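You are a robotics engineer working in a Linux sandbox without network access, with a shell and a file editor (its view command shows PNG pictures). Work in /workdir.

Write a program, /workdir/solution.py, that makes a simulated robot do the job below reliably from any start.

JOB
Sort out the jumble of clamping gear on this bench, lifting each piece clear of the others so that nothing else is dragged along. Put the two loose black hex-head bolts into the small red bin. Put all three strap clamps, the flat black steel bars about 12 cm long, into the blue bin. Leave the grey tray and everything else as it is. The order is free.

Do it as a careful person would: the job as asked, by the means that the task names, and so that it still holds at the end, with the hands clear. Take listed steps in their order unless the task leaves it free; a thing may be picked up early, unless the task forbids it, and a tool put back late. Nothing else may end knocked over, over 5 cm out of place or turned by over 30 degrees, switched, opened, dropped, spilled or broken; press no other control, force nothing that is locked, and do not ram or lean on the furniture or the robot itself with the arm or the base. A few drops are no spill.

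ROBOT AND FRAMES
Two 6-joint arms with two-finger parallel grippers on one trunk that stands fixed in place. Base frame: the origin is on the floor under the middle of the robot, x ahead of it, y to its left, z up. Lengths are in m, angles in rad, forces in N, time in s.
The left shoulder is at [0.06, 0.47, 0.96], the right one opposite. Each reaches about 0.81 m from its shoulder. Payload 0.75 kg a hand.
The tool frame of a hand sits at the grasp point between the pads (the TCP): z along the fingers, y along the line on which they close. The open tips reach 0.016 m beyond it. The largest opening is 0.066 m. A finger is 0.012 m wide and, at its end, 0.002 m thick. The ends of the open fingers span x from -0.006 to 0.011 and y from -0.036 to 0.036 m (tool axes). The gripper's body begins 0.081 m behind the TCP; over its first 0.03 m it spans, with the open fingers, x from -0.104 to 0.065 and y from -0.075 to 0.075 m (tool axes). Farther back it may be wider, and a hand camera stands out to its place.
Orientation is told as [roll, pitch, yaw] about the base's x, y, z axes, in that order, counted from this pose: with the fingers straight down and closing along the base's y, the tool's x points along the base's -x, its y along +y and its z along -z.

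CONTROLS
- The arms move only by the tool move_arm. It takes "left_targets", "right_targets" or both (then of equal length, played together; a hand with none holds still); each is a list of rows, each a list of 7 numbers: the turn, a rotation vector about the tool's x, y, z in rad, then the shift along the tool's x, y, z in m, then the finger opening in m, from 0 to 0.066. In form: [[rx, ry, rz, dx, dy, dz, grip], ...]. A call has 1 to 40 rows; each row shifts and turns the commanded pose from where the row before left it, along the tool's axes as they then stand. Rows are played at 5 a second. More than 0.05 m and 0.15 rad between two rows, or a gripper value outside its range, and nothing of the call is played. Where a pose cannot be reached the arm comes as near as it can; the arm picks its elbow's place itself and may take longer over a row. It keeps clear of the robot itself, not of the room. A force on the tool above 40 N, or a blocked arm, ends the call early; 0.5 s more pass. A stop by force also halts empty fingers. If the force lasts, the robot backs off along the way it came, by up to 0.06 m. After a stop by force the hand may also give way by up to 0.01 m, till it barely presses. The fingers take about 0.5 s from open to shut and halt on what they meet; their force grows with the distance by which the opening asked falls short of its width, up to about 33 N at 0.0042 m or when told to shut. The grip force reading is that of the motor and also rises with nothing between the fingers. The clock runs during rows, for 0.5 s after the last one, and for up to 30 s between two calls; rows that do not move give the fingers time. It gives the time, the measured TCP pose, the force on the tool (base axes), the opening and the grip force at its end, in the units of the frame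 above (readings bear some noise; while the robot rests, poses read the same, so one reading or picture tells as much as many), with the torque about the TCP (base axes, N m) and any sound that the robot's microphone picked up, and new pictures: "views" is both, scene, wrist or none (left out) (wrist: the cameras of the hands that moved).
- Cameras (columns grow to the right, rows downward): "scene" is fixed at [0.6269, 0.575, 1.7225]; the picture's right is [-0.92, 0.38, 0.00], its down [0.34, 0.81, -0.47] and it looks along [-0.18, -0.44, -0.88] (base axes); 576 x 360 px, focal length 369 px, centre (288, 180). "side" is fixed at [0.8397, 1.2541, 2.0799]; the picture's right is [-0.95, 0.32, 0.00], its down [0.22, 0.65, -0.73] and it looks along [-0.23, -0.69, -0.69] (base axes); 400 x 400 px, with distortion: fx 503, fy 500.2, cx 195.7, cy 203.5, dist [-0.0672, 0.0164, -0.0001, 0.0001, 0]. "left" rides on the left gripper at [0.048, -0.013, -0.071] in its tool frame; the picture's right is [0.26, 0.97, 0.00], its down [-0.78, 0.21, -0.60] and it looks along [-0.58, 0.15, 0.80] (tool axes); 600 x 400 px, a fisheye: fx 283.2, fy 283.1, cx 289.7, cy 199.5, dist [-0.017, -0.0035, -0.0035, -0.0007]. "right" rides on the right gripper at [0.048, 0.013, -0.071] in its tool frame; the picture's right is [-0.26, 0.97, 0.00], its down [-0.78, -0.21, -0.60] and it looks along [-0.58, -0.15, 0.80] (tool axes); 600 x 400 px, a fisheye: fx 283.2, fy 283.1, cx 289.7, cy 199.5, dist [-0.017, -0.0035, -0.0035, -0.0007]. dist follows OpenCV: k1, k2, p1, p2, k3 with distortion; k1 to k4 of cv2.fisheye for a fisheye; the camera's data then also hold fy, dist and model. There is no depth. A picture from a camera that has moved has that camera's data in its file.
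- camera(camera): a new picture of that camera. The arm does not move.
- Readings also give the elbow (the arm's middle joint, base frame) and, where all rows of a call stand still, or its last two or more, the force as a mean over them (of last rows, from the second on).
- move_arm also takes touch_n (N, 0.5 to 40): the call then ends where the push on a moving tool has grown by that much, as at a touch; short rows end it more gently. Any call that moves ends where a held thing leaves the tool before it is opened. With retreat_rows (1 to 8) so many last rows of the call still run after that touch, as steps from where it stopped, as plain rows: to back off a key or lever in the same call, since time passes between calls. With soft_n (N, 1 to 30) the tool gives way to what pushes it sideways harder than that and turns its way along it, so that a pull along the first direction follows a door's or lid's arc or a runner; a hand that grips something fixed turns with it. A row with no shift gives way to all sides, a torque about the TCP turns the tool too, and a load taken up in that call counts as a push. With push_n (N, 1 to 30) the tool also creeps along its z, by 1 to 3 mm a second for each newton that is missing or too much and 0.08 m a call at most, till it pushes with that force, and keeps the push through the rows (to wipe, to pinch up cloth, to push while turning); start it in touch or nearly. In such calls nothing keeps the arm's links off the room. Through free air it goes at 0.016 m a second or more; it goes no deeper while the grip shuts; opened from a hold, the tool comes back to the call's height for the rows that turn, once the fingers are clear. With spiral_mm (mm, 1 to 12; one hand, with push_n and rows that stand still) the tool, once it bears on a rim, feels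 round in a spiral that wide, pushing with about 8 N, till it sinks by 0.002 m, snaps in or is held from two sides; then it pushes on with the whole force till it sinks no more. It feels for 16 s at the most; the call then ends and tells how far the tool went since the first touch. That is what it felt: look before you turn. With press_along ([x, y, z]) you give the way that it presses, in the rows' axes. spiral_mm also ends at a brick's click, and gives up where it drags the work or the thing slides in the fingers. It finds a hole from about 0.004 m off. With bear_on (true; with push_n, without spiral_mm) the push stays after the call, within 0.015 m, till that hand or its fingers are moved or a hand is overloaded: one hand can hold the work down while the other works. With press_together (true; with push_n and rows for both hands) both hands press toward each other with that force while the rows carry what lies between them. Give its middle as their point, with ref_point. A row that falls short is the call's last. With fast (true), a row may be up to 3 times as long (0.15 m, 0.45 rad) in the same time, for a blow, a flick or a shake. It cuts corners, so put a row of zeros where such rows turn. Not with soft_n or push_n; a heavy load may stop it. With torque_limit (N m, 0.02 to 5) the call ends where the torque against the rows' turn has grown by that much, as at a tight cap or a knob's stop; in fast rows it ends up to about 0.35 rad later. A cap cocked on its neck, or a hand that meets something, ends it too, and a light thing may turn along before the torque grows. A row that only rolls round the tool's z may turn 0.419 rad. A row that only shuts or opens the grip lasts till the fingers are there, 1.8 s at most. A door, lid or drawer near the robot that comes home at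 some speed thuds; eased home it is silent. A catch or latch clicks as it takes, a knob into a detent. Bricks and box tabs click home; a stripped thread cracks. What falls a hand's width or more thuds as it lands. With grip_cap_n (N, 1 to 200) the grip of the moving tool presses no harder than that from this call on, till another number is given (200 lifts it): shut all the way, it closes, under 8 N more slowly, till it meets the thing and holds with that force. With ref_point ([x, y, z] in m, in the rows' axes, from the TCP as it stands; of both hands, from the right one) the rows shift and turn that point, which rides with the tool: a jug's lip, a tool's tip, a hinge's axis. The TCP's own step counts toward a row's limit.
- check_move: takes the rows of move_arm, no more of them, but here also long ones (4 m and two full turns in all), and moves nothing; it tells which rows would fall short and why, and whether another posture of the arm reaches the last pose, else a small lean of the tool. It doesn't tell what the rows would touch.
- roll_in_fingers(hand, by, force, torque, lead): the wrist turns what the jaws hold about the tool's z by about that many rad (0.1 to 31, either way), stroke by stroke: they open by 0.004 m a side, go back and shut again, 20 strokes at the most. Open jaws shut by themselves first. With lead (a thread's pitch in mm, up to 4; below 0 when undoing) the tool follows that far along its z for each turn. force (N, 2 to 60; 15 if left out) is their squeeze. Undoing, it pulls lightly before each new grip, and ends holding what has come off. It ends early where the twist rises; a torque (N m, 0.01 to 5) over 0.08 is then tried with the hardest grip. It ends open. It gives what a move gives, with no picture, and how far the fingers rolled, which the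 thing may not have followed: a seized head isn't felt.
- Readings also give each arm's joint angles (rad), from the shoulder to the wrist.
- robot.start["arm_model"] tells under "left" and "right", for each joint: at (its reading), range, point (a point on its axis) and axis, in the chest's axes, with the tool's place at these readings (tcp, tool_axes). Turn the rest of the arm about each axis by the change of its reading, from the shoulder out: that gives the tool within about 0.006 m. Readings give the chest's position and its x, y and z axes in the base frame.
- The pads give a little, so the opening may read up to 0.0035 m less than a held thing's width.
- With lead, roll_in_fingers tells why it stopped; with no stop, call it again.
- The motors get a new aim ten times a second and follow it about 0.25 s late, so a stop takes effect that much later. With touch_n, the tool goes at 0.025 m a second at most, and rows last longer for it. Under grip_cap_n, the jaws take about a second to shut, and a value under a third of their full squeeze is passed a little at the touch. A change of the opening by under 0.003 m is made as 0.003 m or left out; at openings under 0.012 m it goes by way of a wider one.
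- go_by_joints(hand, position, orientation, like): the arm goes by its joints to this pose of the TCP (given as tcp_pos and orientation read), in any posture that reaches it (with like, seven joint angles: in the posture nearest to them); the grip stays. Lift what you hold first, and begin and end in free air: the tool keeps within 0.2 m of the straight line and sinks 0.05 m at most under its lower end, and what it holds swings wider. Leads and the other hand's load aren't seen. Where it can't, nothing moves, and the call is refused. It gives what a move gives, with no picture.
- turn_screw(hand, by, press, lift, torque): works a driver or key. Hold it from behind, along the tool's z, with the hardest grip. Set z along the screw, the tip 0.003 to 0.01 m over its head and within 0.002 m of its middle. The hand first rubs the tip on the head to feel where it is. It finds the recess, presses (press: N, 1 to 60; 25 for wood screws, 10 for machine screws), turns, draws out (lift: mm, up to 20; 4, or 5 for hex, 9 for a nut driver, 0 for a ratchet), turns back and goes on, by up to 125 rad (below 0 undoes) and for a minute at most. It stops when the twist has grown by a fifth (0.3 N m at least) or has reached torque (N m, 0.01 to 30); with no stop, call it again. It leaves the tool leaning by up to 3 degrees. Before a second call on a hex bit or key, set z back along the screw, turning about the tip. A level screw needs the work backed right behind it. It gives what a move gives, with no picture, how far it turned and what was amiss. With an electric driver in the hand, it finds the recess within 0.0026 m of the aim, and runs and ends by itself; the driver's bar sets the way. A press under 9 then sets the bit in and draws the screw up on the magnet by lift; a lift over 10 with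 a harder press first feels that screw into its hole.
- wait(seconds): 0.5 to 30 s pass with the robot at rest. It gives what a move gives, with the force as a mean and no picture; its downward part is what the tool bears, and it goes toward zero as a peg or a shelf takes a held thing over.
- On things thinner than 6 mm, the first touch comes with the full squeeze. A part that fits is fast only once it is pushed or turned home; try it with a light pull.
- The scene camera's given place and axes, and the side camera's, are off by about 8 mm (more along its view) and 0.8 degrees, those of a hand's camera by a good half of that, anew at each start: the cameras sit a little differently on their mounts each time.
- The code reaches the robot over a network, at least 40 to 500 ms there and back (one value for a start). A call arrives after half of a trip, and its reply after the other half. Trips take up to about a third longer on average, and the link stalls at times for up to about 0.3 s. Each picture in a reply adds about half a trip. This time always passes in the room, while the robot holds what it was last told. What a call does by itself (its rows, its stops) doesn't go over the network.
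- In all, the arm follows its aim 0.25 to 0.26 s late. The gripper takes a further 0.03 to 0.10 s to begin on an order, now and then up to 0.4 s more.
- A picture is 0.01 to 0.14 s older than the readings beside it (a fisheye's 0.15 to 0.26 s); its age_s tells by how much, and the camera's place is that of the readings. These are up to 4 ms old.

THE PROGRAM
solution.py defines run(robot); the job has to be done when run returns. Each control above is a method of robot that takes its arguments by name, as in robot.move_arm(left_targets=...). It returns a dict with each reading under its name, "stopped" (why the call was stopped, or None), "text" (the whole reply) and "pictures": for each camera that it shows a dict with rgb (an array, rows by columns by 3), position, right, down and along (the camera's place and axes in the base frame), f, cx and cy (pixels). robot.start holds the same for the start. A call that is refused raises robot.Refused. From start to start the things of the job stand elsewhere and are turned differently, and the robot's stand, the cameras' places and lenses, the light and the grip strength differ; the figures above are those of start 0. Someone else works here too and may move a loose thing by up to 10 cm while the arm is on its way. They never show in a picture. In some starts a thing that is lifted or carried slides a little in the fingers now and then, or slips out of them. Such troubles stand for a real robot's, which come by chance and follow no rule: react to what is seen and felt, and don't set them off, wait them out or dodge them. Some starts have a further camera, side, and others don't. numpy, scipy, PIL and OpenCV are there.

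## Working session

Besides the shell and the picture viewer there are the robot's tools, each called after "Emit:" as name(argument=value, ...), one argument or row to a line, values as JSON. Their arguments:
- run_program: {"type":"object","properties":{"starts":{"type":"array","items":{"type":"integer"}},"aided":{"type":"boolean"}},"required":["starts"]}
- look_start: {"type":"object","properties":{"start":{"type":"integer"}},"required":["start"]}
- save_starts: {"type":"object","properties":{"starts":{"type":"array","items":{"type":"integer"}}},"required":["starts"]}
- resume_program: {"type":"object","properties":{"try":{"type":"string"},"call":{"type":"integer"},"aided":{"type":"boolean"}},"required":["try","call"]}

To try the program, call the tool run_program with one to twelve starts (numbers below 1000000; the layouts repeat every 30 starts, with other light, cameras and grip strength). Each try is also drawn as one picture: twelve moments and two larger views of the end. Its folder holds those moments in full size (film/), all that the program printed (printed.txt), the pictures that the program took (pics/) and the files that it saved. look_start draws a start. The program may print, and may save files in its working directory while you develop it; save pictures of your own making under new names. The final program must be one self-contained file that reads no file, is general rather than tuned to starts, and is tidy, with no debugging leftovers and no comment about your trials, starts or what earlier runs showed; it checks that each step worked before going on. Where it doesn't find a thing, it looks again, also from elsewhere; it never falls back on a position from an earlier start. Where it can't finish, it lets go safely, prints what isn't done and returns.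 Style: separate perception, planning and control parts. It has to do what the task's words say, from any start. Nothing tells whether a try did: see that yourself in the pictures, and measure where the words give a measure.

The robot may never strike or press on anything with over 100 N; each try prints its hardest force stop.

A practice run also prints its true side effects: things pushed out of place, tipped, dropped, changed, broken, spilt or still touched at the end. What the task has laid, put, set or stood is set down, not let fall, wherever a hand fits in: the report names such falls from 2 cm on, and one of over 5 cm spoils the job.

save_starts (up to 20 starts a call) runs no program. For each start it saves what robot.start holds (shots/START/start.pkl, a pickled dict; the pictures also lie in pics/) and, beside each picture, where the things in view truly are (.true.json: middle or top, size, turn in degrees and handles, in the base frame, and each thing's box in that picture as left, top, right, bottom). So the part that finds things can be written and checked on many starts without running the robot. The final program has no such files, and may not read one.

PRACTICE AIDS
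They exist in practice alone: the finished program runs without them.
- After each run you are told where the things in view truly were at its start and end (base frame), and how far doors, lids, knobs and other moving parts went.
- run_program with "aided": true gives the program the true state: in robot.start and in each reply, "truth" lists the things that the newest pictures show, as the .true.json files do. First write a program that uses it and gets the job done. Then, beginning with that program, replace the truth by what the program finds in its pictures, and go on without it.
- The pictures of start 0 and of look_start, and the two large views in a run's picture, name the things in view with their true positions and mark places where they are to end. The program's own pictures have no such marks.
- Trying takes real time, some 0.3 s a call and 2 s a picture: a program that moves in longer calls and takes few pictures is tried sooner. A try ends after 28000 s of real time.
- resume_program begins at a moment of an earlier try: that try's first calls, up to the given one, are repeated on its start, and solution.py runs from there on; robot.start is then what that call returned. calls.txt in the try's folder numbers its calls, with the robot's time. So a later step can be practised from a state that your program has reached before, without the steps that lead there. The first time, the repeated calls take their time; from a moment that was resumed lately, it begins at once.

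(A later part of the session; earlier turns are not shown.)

```bash
cd /workdir; cat src/70_control.py; cat dev/z13.py dev/z15.py; cat dev/fake.py; cat dev/f3.sh; cat dev/build.sh
```

```text
# --------------------------------------------------------------------------------------
# Control
# --------------------------------------------------------------------------------------

BRISK, GENTLE = 0.03, 0.007  # the tool's way in one row
JOINT_PACE = np.array([0.045, 0.035, 0.06, 0.1, 0.1, 0.12])
JOINT_STIFFNESS = np.array([np.inf, 265.0, 227.0, 78.0, 37.0, 10.0])
JOINT_FRICTION = np.array([0.0025, 0.01, 0.008, 0.004, 0.005, 0.004])  # as the lag that it causes
FOLLOW_RATE = 0.6  # the share of the way to its aim that a joint covers in one row
CLAMP_WEIGHT = 6.4
MOST_ROWS = 40
MOST_RESUMPTIONS = 3


class Setback(Exception):
    """A step did not work."""


class ForceStop(Setback):
    """A move was ended by the force on the tool."""


class Hand:
    """Moves one soft arm along paths of joint angles, aiming ahead by what it will lag."""

    def __init__(self, robot, side):
        self.robot, self.side = robot, side
        self.arm, self.motors = ArmModel(robot.start, side), ArmModel(robot.start, side)
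        self.opening, self.load = FULL_OPENING, None
        self.take_readings(robot.start)
        self.aim_at_reading()

    @property
    def pose(self):
        return nudged(self.reading, self.arm.offset)

    @property
    def is_empty(self):
        return self.width < 0.008

    def take_readings(self, reply):
        axes = Rotation.from_euler("xyz", reply[self.side + "_orientation"]).as_matrix()
        self.reading = make_pose(reply[self.side + "_tcp_pos"], axes @ FINGERS_DOWN)
        self.joints = self.motors.joints(self.reading)
        self.width = reply[self.side + "_gripper_width"]

    def aim_at_reading(self):
        self.aim, self.heading, self.bias = self.joints, np.zeros(6), np.zeros(6)

    def picture(self):
        return self.robot.camera(camera=self.side)["pictures"][self.side]

    def lag(self, joints):
        """How far the joints come to rest from their aim, by the way in which each last moved."""
        poses = self.motors.tool_pose(joints + np.vstack([np.zeros(6), 1e-3 * np.eye(6)]))
        falling, rising = -JOINT_FRICTION, JOINT_FRICTION.copy()
        palm = carry(poses[0], -0.1 * UP[None])[0]
        rising[UPPER] = 0.06 * np.linalg.norm((palm - self.motors.shoulder)[:2])
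        lag = (falling * (1 + self.heading) + rising * (1 - self.heading)) / 2 + self.bias
        if self.load and self.load.shape.heavy:
            levers = (poses[1:, 2, 3] - poses[0, 2, 3]) / 1e-3
            lag -= 0.6 * CLAMP_WEIGHT * levers / JOINT_STIFFNESS
        return lag

    def paced(self, path, pace):
        """The postures to pass, one a row."""
        path = dense([self.joints, *path])
        ways = np.linalg.norm(np.diff(self.motors.tool_pose(path)[:, :3, 3], axis=0), axis=1)
        spans = np.maximum((np.abs(np.diff(path, axis=0)) / JOINT_PACE).max(1), ways / pace)
        times = np.r_[0, np.cumsum(spans)]
        ticks = np.linspace(0, times[-1], int(times[-1]) + 2)
        return self.arm.stepped(np.stack([np.interp(ticks, times, angles) for angles in path.T], 1))

    def follow(self, path, pace=BRISK, may_touch=False):
        """Moves along the path and tells by how much the tool misses its end.

        Friction alone can stop a stretched arm by force; it then goes on from where it has got to.
        """
        for resumptions_left in range(MOST_RESUMPTIONS, -1, -1):
            postures = self.paced(path, pace)
            try:
                self.play(self.rows_along(postures))
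                break
            except ForceStop:
                if not resumptions_left or self.joints[ELBOW] > STRETCHED:
                    raise
                passed = np.linalg.norm((postures[:-1] - self.joints) / JOINT_PACE, axis=1).argmin()
                path = postures[passed + 1:]
        if not may_touch:
            gain = 0.5 * min(self.joints[ELBOW] / STRETCHED, 1) ** 2
            errors = np.clip(self.joints - postures[-1], -0.02, 0.02)
            self.bias = np.clip(self.bias + gain * errors, -0.05, 0.05)
        return self.reading[:3, 3] - self.motors.tool_pose(postures[-1])[:3, 3]

    def rows_along(self, postures):
        """The rows that lead through the postures; heading is the way each joint last moved."""
        trailing, rows = self.joints, []
        for before, joints in zip(postures, [*postures[1:], postures[-1]]):
            motion, step = FOLLOW_RATE * (joints - trailing), np.abs(joints - before)
            trailing = trailing + motion
            self.heading = np.clip(self.heading + motion / 8e-4, -1, 1)
            for resting, moving in ((UPPER, ELBOW), (ELBOW, UPPER)):
                if joints[ELBOW] < STRETCHED + 0.1 and step[resting] < 0.03 * step[moving] > 3e-4:
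                    self.heading[resting] = 0.3 * self.heading[moving]
                    trailing[resting] = joints[resting]
            aim = joints - self.lag(joints)
            aim[ELBOW] = max(aim[ELBOW], 0.22)
            rows += self.rows_to(aim)
        return rows

    def rows_to(self, aim):
        shift, angle = gap_between(*self.motors.tool_pose(np.array([self.aim, aim])))
        count = int(max(shift / 0.04, angle / 0.14)) + 1
        poses, self.aim = self.motors.tool_pose(np.linspace(self.aim, aim, count + 1)), aim
        steps = inverse(poses[:-1]) @ poses[1:]
        return [np.r_[turn_vector(step[:3, :3]), step[:3, 3]] for step in steps]

    def grip(self, opening):
        self.opening = min(opening, FULL_OPENING)
        self.play(np.zeros((3, 6)))

    def play(self, rows):
        """Sends rows to the robot, and checks that they were played and the load is still held."""
        rows = [[*map(float, row), float(self.opening)] for row in rows]
        for first in range(0, len(rows), MOST_ROWS):
            reply = self.robot.move_arm(**{self.side + "_targets": rows[first:first + MOST_ROWS]})
            self.take_readings(reply)
            trouble = reply["stopped"] or ("out of reach" in reply["text"] and "out of reach")
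            if trouble:
                self.aim_at_reading()
            if self.load and self.is_empty:
                raise Setback(f"the {self.load.piece.name} slipped out")
            if trouble:
                raise (ForceStop if "force" in trouble else Setback)(trouble)
"""z13.py: state of 058_start275 with the third clamp over the bin -> dev/s275.pkl"""
from y6 import *
job,w,look,fs=first_looks('058_start275',2); sc=job.scene
print([where(t.pose) for t in sc.fixtures])
for f in ('016','019'): w=look(f+'_left')
for c,(x,y,a) in zip(sc.clamps,((.622,.271,-65),(.575,.269,-67))):
    sc.place(c,true_pose(dict(name='strap',centre=(x,y,.799),yaw=a))[1])
for f in ('087','089'): w=look(f+'_left',.044 if f=='089' else .066)
sc.find_pieces(w.camera,spots_in(sc.tray,BOLT.step),.5,False); print([t.pose is not None and where(t.pose) for t in sc.pieces])
c=sc.clamps[2]; h=w.hand; frame=upright_frame(c.pose); lie=inverse(frame)@c.pose; cp=c.pose; sc.lose(c); c.last_seen=None
p=inverse(h.pose)@cp; p[:3,3]=(0,0,.015); h.load=Load(c,p,lie); S=[]
for f in ('093','097','101','102','103','107','110'):
    look(f+'_left',.0197); h.joints=h.motors.joints(h.reading); p=h.load.pose
    r=plan_carry(h.arm,h.joints,h.load,.0197,sc.blue_bin,sc.obstacles(),0,detours=60)
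    print(f,'q',h.joints.round(2),'tcp',I(h.pose[:3,3]),'load',I(p[:3,3]),'pitch %.2f'%np.arcsin(p[2,0]),'low',I(lowest(h.pose@p,CLAMP.corners)-BENCH_TOP),where(sc.blue_bin.pose),'->',r and '%.1f %s'%(r.cost,where(h.arm.tool_pose(r.way_down[-1])@p)))
    S.append(dict(offset=h.arm.offset,joints=h.joints,load=p,lie=lie,things=[(t.name,t.pose) for t in sc.known()]))
pickle.dump(S,open('/workdir/dev/s275.pkl','wb'))
"""z15.py states...: cost break-down of the ways into the bin in the saved states of 275"""
from y6 import *
S=pickle.load(open('/workdir/dev/s275.pkl','rb'))
def state(k):
    s=S[k]; arm=ArmModel(start(5),'left'); arm.offset=s['offset']; T=[Thing(n,SH[n],p) for n,p in s['things']]
    O=T+[Thing('x',sh,T[0].pose@p) for sh,p in BESIDE_BEAM]
    return arm,s['joints'],Load(Thing('strap clamp',CLAMP),s['load'],s['lie']),next(t for t in T if t.shape is BLUE_BIN),O
if __name__=='__main__':
  for k in map(int,sys.argv[1:]):
    arm,q,load,tg,O=state(k); print('state',k,q.round(2))
    for floor in (BENCH_TOP+FLOOR,max(top_of(t) for t in O if t.shape is CLAMP)+.002):
        costs,lo,ways=place_options(arm,q,load,.0197,tg,O,0,floor); pts=hand_points(.0197+RELEASE_PLAY/2,load); P0=hand_points(.0197,load)
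        for i in np.argsort(costs+lo)[:4]:
            w=ways[i]; sw=arm.swept(w,pts); c,route=plan_route(arm,q,w[0],.0197,O,load,0); rs=arm.swept(route,P0)
            gap=lambda s,sh:I(min(sh.distance(carry(inverse(t.pose),s),.05).min() for t in O if t.shape is sh))
            print('  fl %d cost %.1f lo %.1f'%(I(floor-BENCH_TOP),costs[i],lo[i]),where(arm.tool_pose(w[-1])@load.pose)[:18],'| gaps beam',gap(sw,BEAM),'bin',gap(sw,BLUE_BIN),'clamp',gap(sw,CLAMP),'strain %.1f'%arm.strain(w).max(),'| route %.1f'%c,'beam',gap(rs,BEAM),'bin',gap(rs,BLUE_BIN))
"""kinematic harness: real Job logic + planners, perfect perception. usage: fake.py mode starts..."""
from tools import *
import sol,time,io,contextlib
PC=sol.plan_carry
class R:
    class Refused(Exception): pass
def simulate(s,change=None,verbose=False):
    r=R(); r.start=start(s); job=Job(r); sc=job.scene; A=true_things(truth(s)); info=dict(beam=1,q3=9,picks=0,bin=1,piece=1,lean=0,tilt=0,cost=[]); 
    if change: info['change']=change(A,np.random.default_rng(s))
    def ff():
        for t in sc.fixtures+sc.pieces:
            a=next(a for a in A if a.shape is t.shape); A.remove(a); t.pose=a.pose
    sc.find_fixtures=ff
    for w in job.workers:
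        def mk(w):
            h=w.hand
            def follow(path,pace=BRISK,may_touch=False):
                if h.load and may_touch and lowest(h.arm.tool_pose(path[-1])@h.load.pose,h.load.shape.corners)<BENCH_TOP+.002: return .005*UP
                p=dense(h.paced(path,pace)); h.joints=p[-1]; h.reading=h.motors.tool_pose(p[-1])
                if not h.load and h.opening>0: h.width=h.opening
                P=h.arm.swept(p,hand_points(h.width,h.load)); g=lambda t:t.shape.bulk.distance(carry(inverse(t.pose),P),.05).min(-1)
                b=np.min([BEAM.distance(carry(inverse(shifted(B,np.r_[d,0])),P),.05).min(-1) for d in [(0,0)] for B in (sc.beam.pose,sc.beam.pose@SECOND_BEAM)],0)
                if b.min()<b[0]-.001: info[h.side]=min(info.get(h.side,1),b.min())
                info['chuck']=min(info.get('chuck',1),*[CHUCK.distance(carry(inverse(sc.beam.pose@c),P),.05).min() for _,c in BESIDE_BEAM[1:]])
                info['q3']=min(info['q3'],p[:,2].min()); info['bin']=min(info['bin'],g(sc.blue_bin).min(),g(sc.red_bin).min())
                for t in sc.pieces:
                    if lies_in(t,job.targets[t]) and h.load: info['piece']=min(info['piece'],g(t).min())
                if h.load: info['lean']=max(info['lean'],np.arccos((h.arm.tool_pose(p)@h.load.pose@inverse(h.load.lie))[:,2,2].min().clip(-1,1)))
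                if verbose: print('  ',h.side,len(p),I(h.pose[:3,3]),I(p[-1]),I(b.min()))
                return np.zeros(3)
            def grip(o): h.opening=o; h.width=o or w.gw
            h.follow,h.grip=follow,grip; w.look=lambda:None; tk=w.take; lg=w.let_go
            def take(p,g):
                if verbose: print('take',I(p.pose[:3,3]),(p.pose@g.pose)[2,:2],I([g.opening,g.depth]))
                w.gw=g.width; info['picks']+=1; info['cost'].append(round(float(g.cost),1)); tk(p,g)
            def let_go(): info['tilt']=max(info['tilt'],np.arccos((h.pose@h.load.pose@inverse(h.load.lie))[2,2].clip(-1,1))); lg()
            w.take,w.let_go=take,let_go
            if change: w.camera.pose=nudged(w.camera.pose,np.random.default_rng(s).normal(size=6)*spread_of(.003,.04))
        mk(w)
    def pc(*a,**k):
        r=PC(*a,**k)
        if job.active.hand.load and (not info['cost'] or not isinstance(info['cost'][-1],str)): info['cost'].append('%.0f'%r[0] if r else '-')
        return r
    sol.plan_carry=pc
    o=io.StringIO(); t0=time.time()
    with contextlib.redirect_stdout(sys.stdout if verbose else o): job.run()
    print(s,'chuck',I(info['chuck']),'beam %d,%d q3 %.2f bin %d pc %d lean %.2f tilt %.2f'%(1e3*info.get('left',.05),1e3*info.get('right',.05),info['q3'],1e3*info['bin'],1e3*info['piece'],info['lean'],info['tilt']),''.join('>'+c if isinstance(c,str) else ' %.0f'%c for c in info['cost']),info.get('change',''),'%.0fs'%(time.time()-t0),*sorted({l[:42] for l in o.getvalue().splitlines()}),flush=True)
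    return job
def mover(shapes):
    def f(A,rng):
        tray=next(a for a in A if a.shape is TRAY); t=rng.choice([a for a in A if a.shape in shapes])
        for _ in range(200):
            d=np.r_[ring(rng.uniform(.03,.1),1,rng.uniform(0,6.3))[0],0]; p=shifted(t.pose,d); c=carry(p,t.shape.corners)-tray.pose[:3,3]
            if c[:,0].min()<-.103 or abs(c[:,1]).max()>.45: continue
            if all(a.shape.distance(carry(inverse(a.pose)@shifted(p,.004*UP),t.shape.points),.01).min()>.002 for a in A if a is not t): break
        else: return 'none'
        t.pose=p; return t.name[:9]+str(I(d[:2]))
    return f
def jitter(A,rng):
    for a in A: a.pose=nudged(a.pose,rng.normal(size=6)*np.array([.003,.003,0,0,0,.012])*(0 if a.shape in (CLAMP,BOLT,TRAY) else 1))
    return ''
def wall(dirs):
    def f(A,rng):
        tray=next(a for a in A if a.shape is TRAY); blue=next(a for a in A if a.shape is BLUE_BIN)
        for k,c in enumerate(a for a in A if a.shape is CLAMP): c.pose=blue.pose@make_pose((0,.04*(k-1),0))@CLAMP.lies[0]
        d=dirs[rng.integers(len(dirs))]; b=max((a for a in A if a.shape is BOLT),key=lambda a:a.pose[0,3]*d[0])
        yaw=np.pi/2*(d[1]==0 or (d[0]!=0 and rng.integers(2)))+np.pi*rng.integers(2)+rng.uniform(-.25,.25)
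        if rng.random()<.25: yaw=rng.uniform(0,6.3)
        p=make_pose(tray.pose[:3,3]+[rng.uniform(-.03,.03),rng.uniform(-.08,0),0],about(2,yaw))@BOLT.lies[0]; slack=rng.choice([.001,-.003,-.008])
        for ax in (0,1):
            v=np.eye(3)[ax]*d[ax]*.0005
            while d[ax] and (np.abs(carry(inverse(tray.pose)@shifted(p,v),BOLT.corners)[:,:2])<TRAY.half-WALL+slack).all(): p=shifted(p,v)
        b.pose=p; o=next(a for a in A if a.shape is BOLT and a is not b)
        if np.linalg.norm(o.pose[:3,3]-p[:3,3])<.06: o.pose=shifted(o.pose,(0,.09,0))
        return '%s %d'%(I((p-tray.pose)[:2,3]),np.degrees(yaw))
    return f
if __name__=='__main__':
    ch={'n':None,'j':jitter,'bin':mover([BLUE_BIN]),'red':mover([RED_BIN]),'piece':mover([CLAMP,BOLT]),'far':wall([(1,0),(1,0),(1,-1)]),'wall':wall([(-1,0),(0,-1),(-1,-1)])}[sys.argv[1]]
    for s in map(int,sys.argv[2:]): simulate(s,ch)
#!/bin/bash
# f3.sh mode starts... : harness on two cores
cd /workdir; dev/build.sh dev/sol.py; cd dev; export OMP_NUM_THREADS=1; m=$1; shift
echo "$@" | xargs -n1 -P2 python3 fake.py $m 2>&1 | sort -n -s -k1,1
#!/bin/bash
# build.sh OUT [extra files]
cd /workdir; out=$1; shift
python3 - "$out" "$@" <<'P'
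import sys,glob
parts=[open(f).read().strip('\n') for f in sorted(glob.glob('src/*.py'))+sys.argv[2:]]
open(sys.argv[1],'w').write('\n\n\n'.join(parts)+'\n')
P
```

```bash
cd /workdir; cat src/50_scene.py
```

```text
# --------------------------------------------------------------------------------------
# Perception: the scene, kept up to date picture by picture
# --------------------------------------------------------------------------------------

FOUND_SPREADS = {OVERHEAD: level_spread(0.03, 0.05), CONTAINER: level_spread(0.03, 0.1),
                 PIECE: level_spread(0.003, 0.05)}
BORNE_OUT, BELIED = 0.55, 0.38  # a picture's support that confirms a thing's place, or refutes it
IN_PLACE = 0.8  # the support from which a container has not even been pushed a little
PLAINLY_THERE = 0.63  # the score with which one picture is enough to give a thing another place
NEAR_GAPS = ((0.007, 0.12), (0.02, 0.3))  # shift and turn of a thing that was nudged, or pushed
SLANTS = (0.0, 0.2, -0.2, 0.45, -0.45, 0.68, -0.68)  # of a piece that has one end on something
END_FOR_END = make_pose((CLAMP.low[0] + CLAMP.high[0], 0, 0), about(2, np.pi))


def levelled(pose):
    """The upright pose on the bench under a pose."""
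    return make_pose((*pose[:2, 3], BENCH_TOP), about(2, np.arctan2(pose[1, 0], pose[0, 0])))


def settled(shape, pose):
    """The pose in which a piece comes to rest when it is let go just above the floor."""
    lie = max(shape.lies, key=lambda lie: lie[2, :3] @ pose[2, :3])
    return levelled(pose @ inverse(lie)) @ lie


def facing(pose, other):
    """A container's pose, turned half round if that brings it nearer to another."""
    return pose @ make_pose(axes=about(2, np.pi * (pose[:3, 0] @ other[:3, 0] < 0)))


def spots_in(container, step):
    return spots_around(container.pose, container.shape.half - 0.012, step)


def top_of(thing):
    return carry(thing.pose, thing.shape.corners)[:, 2].max()


def lies_in(thing, container):
    if thing.pose is None or container.pose is None or container.shape.rank != CONTAINER:
        return False
    place = (inverse(container.pose) @ thing.pose)[:3, 3]
    room = (*container.shape.half - WALL, container.shape.height + 0.005)
    return bool((np.abs(place) < room).all())


def is_stowed(piece, container):
    """Whether a piece lies in a container without leaning on its rim."""
    return lies_in(piece, container) and top_of(piece) < top_of(container) + 0.018


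class Camera(Thing):
    """A fixed camera with its newest view."""

    def __init__(self, name, picture):
        self.view, self.mount, self.spread = View(picture), np.eye(4), spread_of(0.008, 0.014)
        super().__init__(name, pose=self.view.pose)

    def take(self, picture):
        self.view = View(picture)
        self.view.pose = self.pose @ self.mount


class HandCamera(Camera):
    """A camera that rides on a tool. Its pose is the true pose of that tool."""

    def __init__(self, side, picture, reading, width):
        super().__init__(side, picture)
        self.mount = find_mount(self.view, inverse(reading) @ self.view.pose, width)
        self.pose, self.reading, self.spread = reading, reading, spread_of(0.006, 0.05)
        self.view.pose = reading @ self.mount
        self.hide(finger_shape(width), np.eye(4))

    @property
    def offset(self):
        """The twist from the tool's reading to its true pose."""
        return twist_between(self.reading, self.pose)

    def hide(self, shape, pose):
        covered = self.view.cover(shape.solids, inverse(self.mount) @ pose, 4)
        self.view.clear = self.view.clear & ~covered

    def advance(self, picture, reading, width, load):
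        """Takes a new view, and tells how much doubt the way to it has added."""
        shift, angle = gap_between(self.reading, reading)
        travel = min(shift + 0.1 * angle, 0.3)
        self.pose, self.reading = nudged(reading, self.offset), reading
        self.view = View(picture)
        self.hide(finger_shape(width), np.eye(4))
        if load:
            self.view.pose = self.mount
            load.pose = find_in_fingers(self.view, load.shape, load.pose, -self.pose[2, :3])
            self.hide(load.shape, load.pose)
        self.view.pose = self.pose @ self.mount
        return spread_of(0.001 + 0.01 * travel, 0.005 + 0.06 * travel)


class Scene:
    """What is on the bench. A thing whose place is not known has no pose."""

    def __init__(self, cameras):
        self.beam, self.tray = Thing("tapping arm", BEAM), Thing("tray", TRAY)
        self.blue_bin, self.red_bin = Thing("blue bin", BLUE_BIN), Thing("red bin", RED_BIN)
        self.clamps = [Thing("strap clamp", CLAMP) for _ in range(3)]
        self.bolts = [Thing("bolt", BOLT) for _ in range(2)]
        self.containers = [self.tray, self.blue_bin, self.red_bin]
        self.fixtures, self.pieces = [self.beam] + self.containers, self.clamps + self.bolts
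        self.cameras, self.recent, self.never_seen = cameras, [], self.pieces
        self.estimate = Estimate(cameras + self.fixtures + self.pieces)
        for camera in cameras:
            self.estimate.loosen(camera, camera.spread)

    def known(self, but=None):
        return [t for t in self.fixtures + self.pieces if t.pose is not None and t is not but]

    def presumed(self, but=None):
        """What is known, and the missing pieces that were last seen in a bin."""
        unseen = [Thing(piece.name, piece.shape, piece.last_seen)
                  for piece in self.pieces if piece.pose is None]
        return self.known(but) + [piece for piece in unseen
                                  if lies_in(piece, self.blue_bin) or lies_in(piece, self.red_bin)]

    def obstacles(self, but=None):
        """What is presumed to be on the bench, and the rest of the tapping arms."""
        return self.presumed(but) + [Thing(self.beam.name, shape, self.beam.pose @ pose)
                                     for shape, pose in BESIDE_BEAM if self.beam.pose is not None]

    def lose(self, thing):
        """Notes that a thing is gone from its place, with all that lay in it."""
        thing.contents = {piece: inverse(thing.pose) @ piece.pose
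                          for piece in self.pieces if lies_in(piece, thing)}
        for lost in [thing, *thing.contents]:
            lost.last_seen, lost.pose = lost.pose, None
        self.recent = []

    def place(self, thing, pose):
        """Notes where a thing has been found, with all that lay in it."""
        pose = facing(pose, thing.last_seen) if thing.contents else pose
        self.estimate.place(thing, pose, FOUND_SPREADS[thing.shape.rank])
        self.never_seen = [piece for piece in self.never_seen if piece is not thing]
        for piece, inside in thing.contents.items():
            self.place(piece, pose @ inside)

    def stir(self, place, distance=0.002):
        """Allows for the things around a place having been nudged about that far by a hand."""
        self.recent = []
        for thing in self.known(self.beam):
            if np.linalg.norm(thing.pose[:3, 3] - place) < 0.17:
                self.estimate.loosen(thing, level_spread(distance, distance / thing.shape.radius))

    def register(self, camera, things):
        """Sets a camera and some things right by the camera's newest view."""
        camera.view.pose = camera.pose @ camera.mount
        outlines = {thing: outline_of(camera.view, thing, self.known()) for thing in things}
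        if sum(len(outline.points) for outline in outlines.values()) >= 20:
            guess = self.estimate.aim(camera, outlines.values())
            shown = [thing for thing in things if len(outlines[thing].points)]
            self.estimate.absorb(camera, guess, shown, self.known())

    def register_afresh(self, saved, things):
        """Sets all cameras right, beginning from the estimate before the things were found."""
        poses = {thing: thing.pose for thing in things if thing.pose is not None}
        self.estimate.restore(saved)
        for thing, pose in poses.items():
            self.place(thing, pose)
        for camera in self.cameras:
            self.register(camera, self.known())
        for camera in self.cameras:
            camera.view.pose = camera.pose @ camera.mount

    def find_fixtures(self):
        """Looks for the missing large things in the newest views of all cameras."""
        saved, self.recent = self.estimate.saved(), [camera.view for camera in self.cameras]
        missing = [thing for thing in self.fixtures if thing.pose is None]
        for thing in missing:
            if thing in self.containers:
                thing.pose = self.vote(thing.shape)
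                self.register_afresh(saved, missing)
        for thing in [thing for thing in missing if thing.pose is None] + missing:
            unfound = thing.pose is None
            centre, half = (WORK_AREA, WORK_HALF) if unfound else (thing.pose, (0.1, 0.1))
            search = Search(self.recent, thing.shape, centre[:3, 3], self.known(thing))
            found = search.candidates(spots_around(centre, half, thing.shape.step))
            found.append((0.38 if unfound else search.judge(thing.pose)[0], thing.pose))
            thing.pose = max(found, key=lambda candidate: candidate[0])[1]
        self.register_afresh(saved, missing)
        self.recent = []

    def vote(self, shape):
        """The pose on which views agree best, although their cameras are not yet set right."""
        spots = spots_around(WORK_AREA, WORK_HALF, shape.step)
        loose = [self.estimate.doubt(camera)[3, 3] > 0.02 ** 2 for camera in self.cameras]
        searches = [Search([camera.view], shape, WORK_AREA[:3, 3], self.known())
                    for camera in self.cameras]
        lists = [search.candidates(spots, tilting) for search, tilting in zip(searches, loose)]

        def alike(a, b):
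            twist = twist_between(a, b)
            return np.linalg.norm(twist[:3]) < 0.06 and (twist[5] + 0.25) % np.pi < 0.5

        def votes(pose):
            return sum(max((score ** 4 for score, other in found if alike(pose, other)), default=0)
                       for found in lists)

        tallies = [(votes(pose) + score ** 4 * (0.1 if tilting else 0.5), pose)
                   for tilting, found in zip(loose, lists) for score, pose in found]
        tally, pose = max(tallies, key=lambda entry: entry[0], default=(0, None))
        return levelled(pose) if tally ** 0.25 > 0.55 else None

    def see(self, camera):
        """Takes in the newest view of a hand's camera, and follows what has been moved."""
        saved = self.estimate.saved()
        self.register(camera, self.known())
        for container in self.containers:
            if container.pose is not None and self.support(container, camera.view) < IN_PLACE:
                saved = self.follow_push(container, camera, saved)
        doubted = [thing for thing in self.known(self.beam)
                   if self.support(thing, camera.view) < BORNE_OUT]
        if doubted:
            self.estimate.restore(saved)
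            doubted += [piece for piece in self.pieces if any(lies_in(piece, t) for t in doubted)]
            self.register(camera, [thing for thing in self.known() if thing not in doubted])
            for thing in self.known():
                if thing in doubted and thing.pose is not None:
                    self.trace(thing, camera)
        for clamp in self.clamps:
            if clamp.pose is not None and self.support(clamp, camera.view, unseen=0.0):
                self.check_way_round(clamp, camera)
        self.recent = self.recent[-4:] + [camera.view]

    def follow_push(self, container, camera, unregistered):
        """Shifts a container with its contents, if a view fits that better than leaving them.

        Takes and gives the estimate as it is without that view.
        """
        registered, old_support = self.estimate.saved(), self.support(container, camera.view)
        pose = best_nearby(camera.view, container.shape, container.pose, self.known(container))
        self.estimate.restore(unregistered)
        push = pose @ inverse(container.pose)
        for thing in [piece for piece in self.pieces if lies_in(piece, container)] + [container]:
            spread = level_spread(0.003, 0.003 / thing.shape.radius)
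            self.estimate.place(thing, push @ thing.pose, spread)
        pushed = self.estimate.saved()
        self.register(camera, self.known())
        if self.support(container, camera.view, unseen=0.0) > max(old_support, BORNE_OUT) + 0.06:
            self.recent = []
            return pushed
        self.estimate.restore(registered)
        camera.view.pose = camera.pose @ camera.mount
        return unregistered

    def check_way_round(self, clamp, camera):
        """Turns a clamp's pose end for end if that fits better. Only a view of its side tells."""
        view, others = camera.view, self.known(clamp)
        if abs(unit(view.pose[:3, 3] - clamp.pose[:3, 3]) @ clamp.pose[:3, 1]) > 0.25:
            share, pose = fit_along(view, CLAMP, clamp.pose @ END_FOR_END, others)
            if share > fit_along(view, CLAMP, clamp.pose, others)[0] + 0.04:
                self.place(clamp, pose)
                self.register(camera, [clamp])

    def support(self, thing, view, unseen=1.0):
        """How well a view bears a thing out, or `unseen` if it shows too little of it to tell."""
        outline = outline_of(view, thing, self.known())
        distance = np.linalg.norm(view.pose[:3, 3] - thing.pose[:3, 3])
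        least_share, most_distance = (0.45, 0.28) if thing in self.pieces else (0.25, 0.45)
        if outline.share_in_view < least_share or distance > most_distance:
            return unseen
        return support([outline.match(1.5)], 0.65)

    def better_place(self, thing, view):
        """The score and pose with which a view shows a thing better than where it is taken to be.

        Most things stay where they are, so near places are favoured.
        """
        def merit(candidate):
            score, pose = candidate
            return score + 0.08 * sum(within(pose, thing.pose, *gap) for gap in NEAR_GAPS)

        shape = thing.shape
        search = Search([view], shape, thing.pose[:3, 3], self.presumed(thing))
        spots = spots_around(levelled(thing.pose), (0.12, 0.12), shape.step)
        for container in self.containers:
            if shape.rank == PIECE and lies_in(thing, container):
                spots = spots_in(container, shape.step)
        found = search.candidates(spots, shape.rank == CONTAINER, guesses=[thing.pose])
        best = max(found, key=merit, default=(0, thing.pose))
        is_better = merit(best) > PLAINLY_THERE and best[0] > search.judge(thing.pose)[0] + 0.1
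        return best if is_better else (0, None)

    def trace(self, thing, camera):
        """Looks for a thing around the place where a view fails to show it.

        What shows elsewhere may also be a piece of its kind that has not been seen so far.
        """
        view, shape = camera.view, thing.shape
        if self.support(thing, view) < BORNE_OUT:
            score, pose = self.better_place(thing, view)
            twins = [piece for piece in self.never_seen if piece.shape is shape]
            if score and twins and not overlaps(shape, pose, thing):
                self.place(twins[0], pose)
                self.trace(thing, camera)
                return
            if score or self.support(thing, view) < BELIED:
                self.lose(thing)
            if score and (shape.rank == PIECE or score > 0.7):
                self.place(thing, pose if shape.rank == PIECE else levelled(pose))
        if thing.pose is not None:
            self.register(camera, [thing])

    def areas_around(self, lead):
        """Spots where a piece may lie, area by area from a place on, and whether each has walls."""
        def remoteness(area):
            spots, walled = area
            return np.linalg.norm(spots - lead, axis=1).min() - 0.015 * walled

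        lead = np.r_[lead[:2], BENCH_TOP]
        areas = [(spots_in(t, BOLT.step), True) for t in self.containers if t.pose is not None]
        for centre in lead + box((0, -0.2, 0.2), (0, -0.2, 0.2), [0]):
            if (np.abs(centre - WORK_AREA[:3, 3])[:2] < WORK_HALF).all():
                areas.append((spots_around(make_pose(centre), (0.11, 0.11), BOLT.step), False))
        return sorted(areas, key=remoteness)

    def find_pieces(self, camera, spots, least, tilting):
        """Looks for the missing pieces in the recent views, taking the clearest first.

        Once the newest view belies what has been found, the older ones no longer count.
        """
        views = self.recent[::-1]
        for slant in SLANTS if tilting else SLANTS[:1]:
            for _ in self.pieces:
                missing = {piece.shape: piece for piece in self.pieces if piece.pose is None}
                found = [(0, None, None)]
                for shape, piece in missing.items():
                    search = Search(views, shape, spots.mean(0), self.known())
                    found += [(*entry, piece) for entry in search.candidates(spots, tilting, slant)]
                score, pose, piece = max(found, key=lambda entry: entry[0])
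                if score < least:
                    break
                self.place(piece, pose)
                self.trace(piece, camera)
                if piece.pose is None:
                    views = [camera.view]
```

```bash
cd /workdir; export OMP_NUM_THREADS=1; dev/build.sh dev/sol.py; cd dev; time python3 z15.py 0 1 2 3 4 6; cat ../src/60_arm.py
```

```text
state 0 [-1.1   0.62  1.54  0.39  1.09  1.82]
  fl 3 cost 7.9 lo 1.2 [533 272 797] -66 | gaps beam 11 bin -3 clamp 5 strain 0.0 | route 3.3 beam 10 bin 14
  fl 3 cost 8.2 lo 1.2 [534 271 803] -66 | gaps beam 12 bin -3 clamp 8 strain 0.0 | route 2.9 beam 12 bin 14
  fl 3 cost 8.2 lo 1.2 [533 272 797] -66 | gaps beam 11 bin -3 clamp 5 strain 0.0 | route 3.3 beam 10 bin 14
  fl 3 cost 8.3 lo 1.2 [533 272 797] -66 | gaps beam 13 bin -3 clamp 5 strain 0.0 | route 2.8 beam 13 bin 14
  fl 45 cost 2.1 lo 1.2 [560 310 838] -15 | gaps beam 18 bin 8 clamp 5 strain 0.5 | route 3.0 beam 12 bin 13
  fl 45 cost 2.1 lo 1.2 [561 297 838] -15 | gaps beam 17 bin 11 clamp 4 strain 0.3 | route 3.2 beam 10 bin 13
  fl 45 cost 2.3 lo 1.2 [561 310 845] -14 | gaps beam 18 bin 8 clamp 14 strain 0.3 | route 3.0 beam 12 bin 13
  fl 45 cost 2.4 lo 1.2 [561 309 844] -14 | gaps beam 18 bin 8 clamp 14 strain 0.4 | route 3.0 beam 12 bin 13
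state 1 [-0.23  0.64  1.29 -0.38  1.49 -2.3 ]
  fl 3 cost 27.9 lo 1.2 [568 234 805] -14 | gaps beam 7 bin 2 clamp -9 strain 0.7 | route 3.5 beam 9 bin 14
  fl 3 cost 29.6 lo 1.2 [592 310 805] -5 | gaps beam 4 bin 0 clamp -7 strain 0.0 | route 19.4 beam 4 bin 13
  fl 3 cost 31.7 lo 1.2 [568 246 805] -14 | gaps beam 9 bin 2 clamp -7 strain 0.4 | route 3.8 beam 9 bin 3
  fl 3 cost 32.2 lo 1.2 [568 246 805] -14 | gaps beam 2 bin 2 clamp -7 strain 0.5 | route 3.7 beam 9 bin 3
  fl 45 cost 5.5 lo 1.2 [560 309 838] -15 | gaps beam 12 bin 8 clamp 5 strain 0.8 | route 3.7 beam 9 bin 14
  fl 45 cost 5.5 lo 1.2 [563 309 846] -15 | gaps beam 12 bin 9 clamp 15 strain 0.7 | route 3.7 beam 9 bin 14
  fl 45 cost 5.5 lo 1.2 [563 309 847] -14  | gaps beam 12 bin 9 clamp 16 strain 0.5 | route 3.8 beam 8 bin 13
  fl 45 cost 5.8 lo 1.2 [560 309 838] -15 | gaps beam 9 bin 8 clamp 5 strain 0.8 | route 3.8 beam 9 bin 14
state 2 [-0.32  0.64  1.35 -0.01  0.8   3.  ]
  fl 3 cost 22.6 lo 0.6 [568 234 805] -14 | gaps beam 8 bin 2 clamp -7 strain 0.8 | route 4.2 beam 8 bin 10
  fl 3 cost 26.3 lo 0.6 [571 233 812] -14  | gaps beam 8 bin 2 clamp -7 strain 0.8 | route 4.2 beam 8 bin 10
  fl 3 cost 26.6 lo 0.6 [571 233 812] -14  | gaps beam 7 bin 2 clamp -7 strain 0.7 | route 4.3 beam 7 bin 10
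  fl 3 cost 30.2 lo 0.3 [570 246 812] -14  | gaps beam 6 bin 2 clamp -8 strain 0.5 | route 10.2 beam 6 bin 10
  fl 45 cost 3.9 lo 0.5 [562 310 843] -14 | gaps beam 8 bin 9 clamp 12 strain 0.6 | route 4.2 beam 8 bin 10
  fl 45 cost 4.0 lo 0.5 [562 309 843] -14 | gaps beam 9 bin 9 clamp 12 strain 0.8 | route 4.2 beam 8 bin 10
  fl 45 cost 4.2 lo 0.5 [562 310 843] -14 | gaps beam 8 bin 8 clamp 12 strain 0.6 | route 4.2 beam 8 bin 10
  fl 45 cost 4.3 lo 0.5 [562 309 843] -14 | gaps beam 9 bin 8 clamp 12 strain 0.8 | route 4.2 beam 8 bin 10
state 3 [-0.32  0.64  1.35 -0.01  0.8   3.  ]
  fl 3 cost 25.7 lo 0.6 [574 235 805] -14 | gaps beam 7 bin 2 clamp -7 strain 0.8 | route 4.8 beam 7 bin 4
  fl 3 cost 26.6 lo 0.3 [575 246 812] -14  | gaps beam 4 bin 2 clamp -6 strain 0.5 | route 19.2 beam 4 bin 8
  fl 3 cost 26.9 lo 0.3 [575 246 812] -14  | gaps beam 4 bin 2 clamp -6 strain 0.4 | route 21.4 beam 4 bin 8
  fl 3 cost 29.8 lo 0.6 [576 233 812] -14  | gaps beam 7 bin 2 clamp -9 strain 0.8 | route 4.8 beam 7 bin 4
  fl 45 cost 4.3 lo 0.6 [565 310 838] -14 | gaps beam 7 bin 8 clamp 5 strain 1.0 | route 4.3 beam 7 bin 8
  fl 45 cost 4.4 lo 0.5 [567 310 843] -14 | gaps beam 7 bin 9 clamp 12 strain 0.8 | route 4.3 beam 7 bin 8
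  fl 45 cost 4.6 lo 0.6 [565 310 838] -14 | gaps beam 7 bin 8 clamp 5 strain 1.0 | route 4.3 beam 7 bin 8
  fl 45 cost 5.1 lo 0.5 [571 272 846] -14 | gaps beam 7 bin 12 clamp 11 strain 0.8 | route 4.3 beam 7 bin 8
state 4 [-0.32  0.64  1.35 -0.01  0.8   3.  ]
  fl 3 cost 25.7 lo 0.6 [574 235 805] -14 | gaps beam 6 bin 2 clamp -7 strain 0.7 | route 6.7 beam 6 bin 6
  fl 3 cost 26.7 lo 0.3 [575 246 812] -14  | gaps beam 3 bin 2 clamp -6 strain 0.5 | route 21.9 beam 3 bin 8
  fl 3 cost 28.3 lo 0.4 [575 246 812] -14  | gaps beam 3 bin 2 clamp -6 strain 0.3 | route 24.1 beam 3 bin 8
  fl 3 cost 29.5 lo 0.6 [576 233 812] -14  | gaps beam 6 bin 2 clamp -9 strain 0.8 | route 6.0 beam 6 bin 6
  fl 45 cost 6.4 lo 0.6 [565 310 838] -14 | gaps beam 7 bin 8 clamp 5 strain 0.9 | route 4.5 beam 6 bin 8
  fl 45 cost 6.7 lo 0.6 [565 310 838] -14 | gaps beam 7 bin 8 clamp 5 strain 0.9 | route 4.5 beam 6 bin 8
  fl 45 cost 8.5 lo 0.5 [566 310 842] -14 | gaps beam 6 bin 9 clamp 12 strain 0.7 | route 5.5 beam 6 bin 8
  fl 45 cost 8.5 lo 0.5 [571 272 846] -14 | gaps beam 6 bin 12 clamp 11 strain 0.8 | route 4.8 beam 6 bin 8
state 6 [-0.84  0.64  1.19  0.24  1.76  2.4 ]
  fl 3 cost 27.2 lo 1.2 [577 233 812] -14  | gaps beam 4 bin 2 clamp -8 strain 0.6 | route 29.7 beam 3 bin 13
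  fl 3 cost 27.6 lo 1.2 [577 233 812] -14  | gaps beam 3 bin 2 clamp -8 strain 0.5 | route 30.1 beam 3 bin 13
  fl 3 cost 30.1 lo 1.2 [576 245 812] -14  | gaps beam 3 bin 2 clamp -7 strain 0.3 | route 34.5 beam 2 bin 13
  fl 3 cost 30.6 lo 1.2 [576 245 812] -14  | gaps beam 3 bin 2 clamp -7 strain 0.3 | route 34.6 beam 2 bin 13
  fl 45 cost 17.4 lo 1.2 [565 310 838] -14 | gaps beam 5 bin 8 clamp 5 strain 0.7 | route 26.8 beam 3 bin 13
  fl 45 cost 17.7 lo 1.2 [565 310 838] -14 | gaps beam 5 bin 8 clamp 5 strain 0.7 | route 26.8 beam 3 bin 13
  fl 45 cost 18.9 lo 1.2 [567 310 842] -14 | gaps beam 4 bin 8 clamp 11 strain 0.6 | route 25.2 beam 4 bin 13
  fl 45 cost 19.2 lo 1.2 [567 310 842] -14 | gaps beam 4 bin 8 clamp 11 strain 0.6 | route 25.2 beam 4 bin 13
# --------------------------------------------------------------------------------------
# Planning: what an arm reaches
# --------------------------------------------------------------------------------------

SWIVEL, UPPER, ELBOW = range(3)
STRETCHED = 0.8  # elbow bend under which the joints' friction reads as a large force
EASY_ELBOW = 0.55  # a load is carried with that much bend, where the hand can make up for it
FOREARM_POINTS = box((-0.02, 0.02), (-0.033, 0.033), np.linspace(0.06, 0.26, 9))
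ELBOW_POINTS = np.array([(x - 0.05, y, 0.02) for x, y in ring(0.062, 16)])


class ArmModel:
    """Joints in order: swivel, upper arm, elbow, forearm roll, wrist bend, tool roll.

    Upper arm and elbow lower the tool as they grow. offset is the twist that leads from
    the tool's pose by the joints to its true pose.
    """

    def __init__(self, start, side):
        model = start["arm_model"][side]
        shoulder, elbow, wrist = np.array(model["point"])[[1, 3, 5]]
        self.shoulder, self.offset = shoulder + start["chest position"], np.zeros(6)
        self.upper, self.fore, self.hand = (
            np.linalg.norm(v) for v in (elbow - shoulder, wrist - elbow, model["tcp"] - wrist))
        ahead = np.cross(model["axis"][1], UP)
        crank = np.arctan2((elbow - shoulder) @ ahead, (elbow - shoulder) @ UP) - model["at"][1]
        self.limits = np.delete(np.array(model["range"]), 2, axis=0)
        self.limits[UPPER] = 0.2, self.limits[UPPER, 1] + crank  # chucks hang behind the shoulders
        self.limits[ELBOW] = 0.27, self.limits[ELBOW, 1] - crank  # a straight elbow locks
        self.limits[4, 0] = 0.2  # a straight wrist would make both rolls swing

    def joints(self, poses):
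        """The joint angles for tool poses, with the elbow up. Out of reach, it is straight."""
        poses = nudged(poses, -self.offset)
        wrist = poses[..., :3, 3] - self.hand * poses[..., :3, 2] - self.shoulder
        x, y, z = np.moveaxis(wrist, -1, 0)
        excess = (wrist ** 2).sum(-1) - self.upper ** 2 - self.fore ** 2
        elbow = angle_of(excess / (2 * self.upper * self.fore))
        upper = (np.arctan2(np.hypot(x, y), z)
                 - np.arctan2(self.fore * np.sin(elbow), self.upper + self.fore * np.cos(elbow)))
        return self.with_wrist(np.arctan2(y, x), upper, elbow, poses[..., :3, :3])

    @staticmethod
    def with_wrist(swivel, upper, elbow, axes):
        """The three given joint angles, followed by the three that give the tool these axes."""
        r = about(1, -upper - elbow) @ about(2, -swivel) @ axes
        return np.stack([swivel, upper, elbow, np.arctan2(r[..., 1, 2], r[..., 0, 2]),
                         angle_of(r[..., 2, 2]), np.arctan2(r[..., 2, 1], -r[..., 2, 0])], -1)

    @staticmethod
    def tool_axes(joints):
        swivel, upper, elbow, roll, bend, twist = np.moveaxis(joints, -1, 0)
        return (about(2, swivel) @ about(1, upper + elbow)
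                @ about(2, roll) @ about(1, bend) @ about(2, twist))

    def wrist_place(self, swivel, upper, elbow):
        """Where the wrist is, seen from the shoulder."""
        links = self.upper * about(1, upper) + self.fore * about(1, upper + elbow)
        return (about(2, swivel) @ links)[..., 2]

    def tool_pose(self, joints):
        axes = self.tool_axes(joints)
        wrist = self.shoulder + self.wrist_place(*np.moveaxis(joints, -1, 0)[:3])
        return nudged(make_pose(wrist + self.hand * axes[..., 2], axes), self.offset)

    def swept(self, joints, points):
        """Where points of the tool's frame, the forearm and the elbow are in some postures."""
        swivel, upper, elbow = np.moveaxis(joints, -1, 0)[:3]
        upper_arm, forearm = about(2, swivel) @ about(1, np.array([upper, upper + elbow]))
        place = self.shoulder + self.upper * upper_arm[..., 2]
        return np.concatenate([carry(self.tool_pose(joints), points),
                               carry(make_pose(place, forearm), FOREARM_POINTS),
                               carry(make_pose(place, upper_arm), ELBOW_POINTS)], -2)

    def leeway(self, joints):
        """The angle that is left to the nearest end of a joint's range."""
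        return np.minimum(joints - self.limits[:, 0], self.limits[:, 1] - joints).min(-1)

    def strain(self, joints):
        """A cost for postures near the ends of the arm's reach; infinite beyond them."""
        leeway = self.leeway(joints)
        stretch = np.maximum((STRETCHED + 0.05, 0.5) - joints[..., ELBOW, None], 0) ** 2 @ (3, 70)
        return np.where(leeway > 0, np.maximum(1 - leeway / 0.2, 0) ** 2 + stretch, np.inf)

    def hand_in_plane(self, joints):
        """From the wrist to the tool in the arm's plane, as a complex number: up, and outward."""
        axes = about(2, -joints[..., SWIVEL]) @ self.tool_axes(joints)
        return self.hand * (axes[..., 2, 2] + 1j * axes[..., 0, 2])

    def leaning(self, joints, upper, elbow, lean):
        """A posture with another upper arm and elbow, and the hand turned in the arm's plane."""
        swivel = joints[..., SWIVEL]
        axes = about(2, swivel) @ about(1, lean) @ about(2, -swivel) @ self.tool_axes(joints)
        return self.with_wrist(swivel, upper, elbow, axes)

    def with_upper_arm(self, joints, least):
        """The same tool position with the upper arm's angle kept above least; the hand leans."""
        upper, elbow, hand = joints[..., UPPER], joints[..., ELBOW], self.hand_in_plane(joints)
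        held = np.maximum(upper, least)
        span = (self.upper * (np.exp(1j * upper) - np.exp(1j * held))
                + self.fore * np.exp(1j * (upper + elbow)) + hand)
        cosine = (self.fore ** 2 + abs(span) ** 2 - abs(hand) ** 2) / (2 * self.fore * abs(span))
        slope = np.angle(span) % (2 * np.pi) - angle_of(cosine)
        lean = np.angle((span - self.fore * np.exp(1j * slope)) / hand)
        leaning = self.leaning(joints, held, slope - held, lean)
        return np.where((held > upper)[..., None], leaning, joints)

    def with_elbow(self, joints, least):
        """The same tool position with the elbow's bend kept above least; the hand swings aside."""
        swivel, upper, elbow = np.moveaxis(joints, -1, 0)[:3]
        bent, axes = np.maximum(elbow, least), self.tool_axes(joints)
        tool = self.wrist_place(swivel, upper, elbow) + self.hand * axes[..., 2]
        x, y, z = np.moveaxis(tool, -1, 0)
        reach, _, height = np.moveaxis(self.wrist_place(0.0, upper, bent), -1, 0)
        cosine = ((reach ** 2 + x ** 2 + y ** 2 + (z - height) ** 2 - self.hand ** 2)
                  / (2 * reach * np.hypot(x, y)))
        bearing = np.arctan2(y, x)
        swivel = bearing + np.copysign(angle_of(cosine), swivel - bearing)
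        swing = np.cross(axes[..., 2], unit(tool - self.wrist_place(swivel, upper, bent)))
        swing = unit(swing) * np.arcsin(np.linalg.norm(swing, axis=-1, keepdims=True).clip(0, 1))
        return self.with_wrist(swivel, upper, bent, turn(swing) @ axes)

    def raised(self, joints, heights):
        """The tool lifted by the elbow. Where that would come too straight, the hand leans out."""
        upper, elbow, hand = joints[..., UPPER], joints[..., ELBOW], self.hand_in_plane(joints)
        wanted = np.cos(upper + elbow) + heights / self.fore
        slope = np.maximum(angle_of(wanted), upper + np.minimum(elbow, EASY_ELBOW))
        rest = (wanted - np.cos(slope)) * self.fore
        lean = angle_of((hand.real + rest) / abs(hand)) - np.angle(hand) % (2 * np.pi)
        return self.leaning(joints, upper, slope - upper, lean * (rest > 1e-6))

    def stepped(self, path):
        """A path on which a stretched arm moves its upper arm and elbow in turn, rising first.

        Moved against each other there, their friction would add up to a stop on force.
        """
        steps = np.diff(path, axis=0)
        opposed = ((steps[:, UPPER] * steps[:, ELBOW] < -1e-6)
                   & (np.minimum(path[1:, ELBOW], path[:-1, ELBOW]) < STRETCHED))
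        parts, first = [path[:1]], 0
        while first < len(steps):
            last = first + 1
            while (opposed[first] and last < len(steps) and opposed[last]
                   and abs(path[last + 1, ELBOW] - path[first, ELBOW]) < 0.17):
                last += 1
            if opposed[first]:
                middle = (path[first] + path[last]) / 2
                top = np.minimum(path[first], path[last])
                axes = self.tool_axes(middle)
                parts.append([self.with_wrist(middle[SWIVEL], top[UPPER], top[ELBOW], axes)])
            parts.append(path[last:last + 1])
            first = last
        return np.concatenate(parts)
real	0m16.571s
user	0m15.033s
sys	0m1.447s
```

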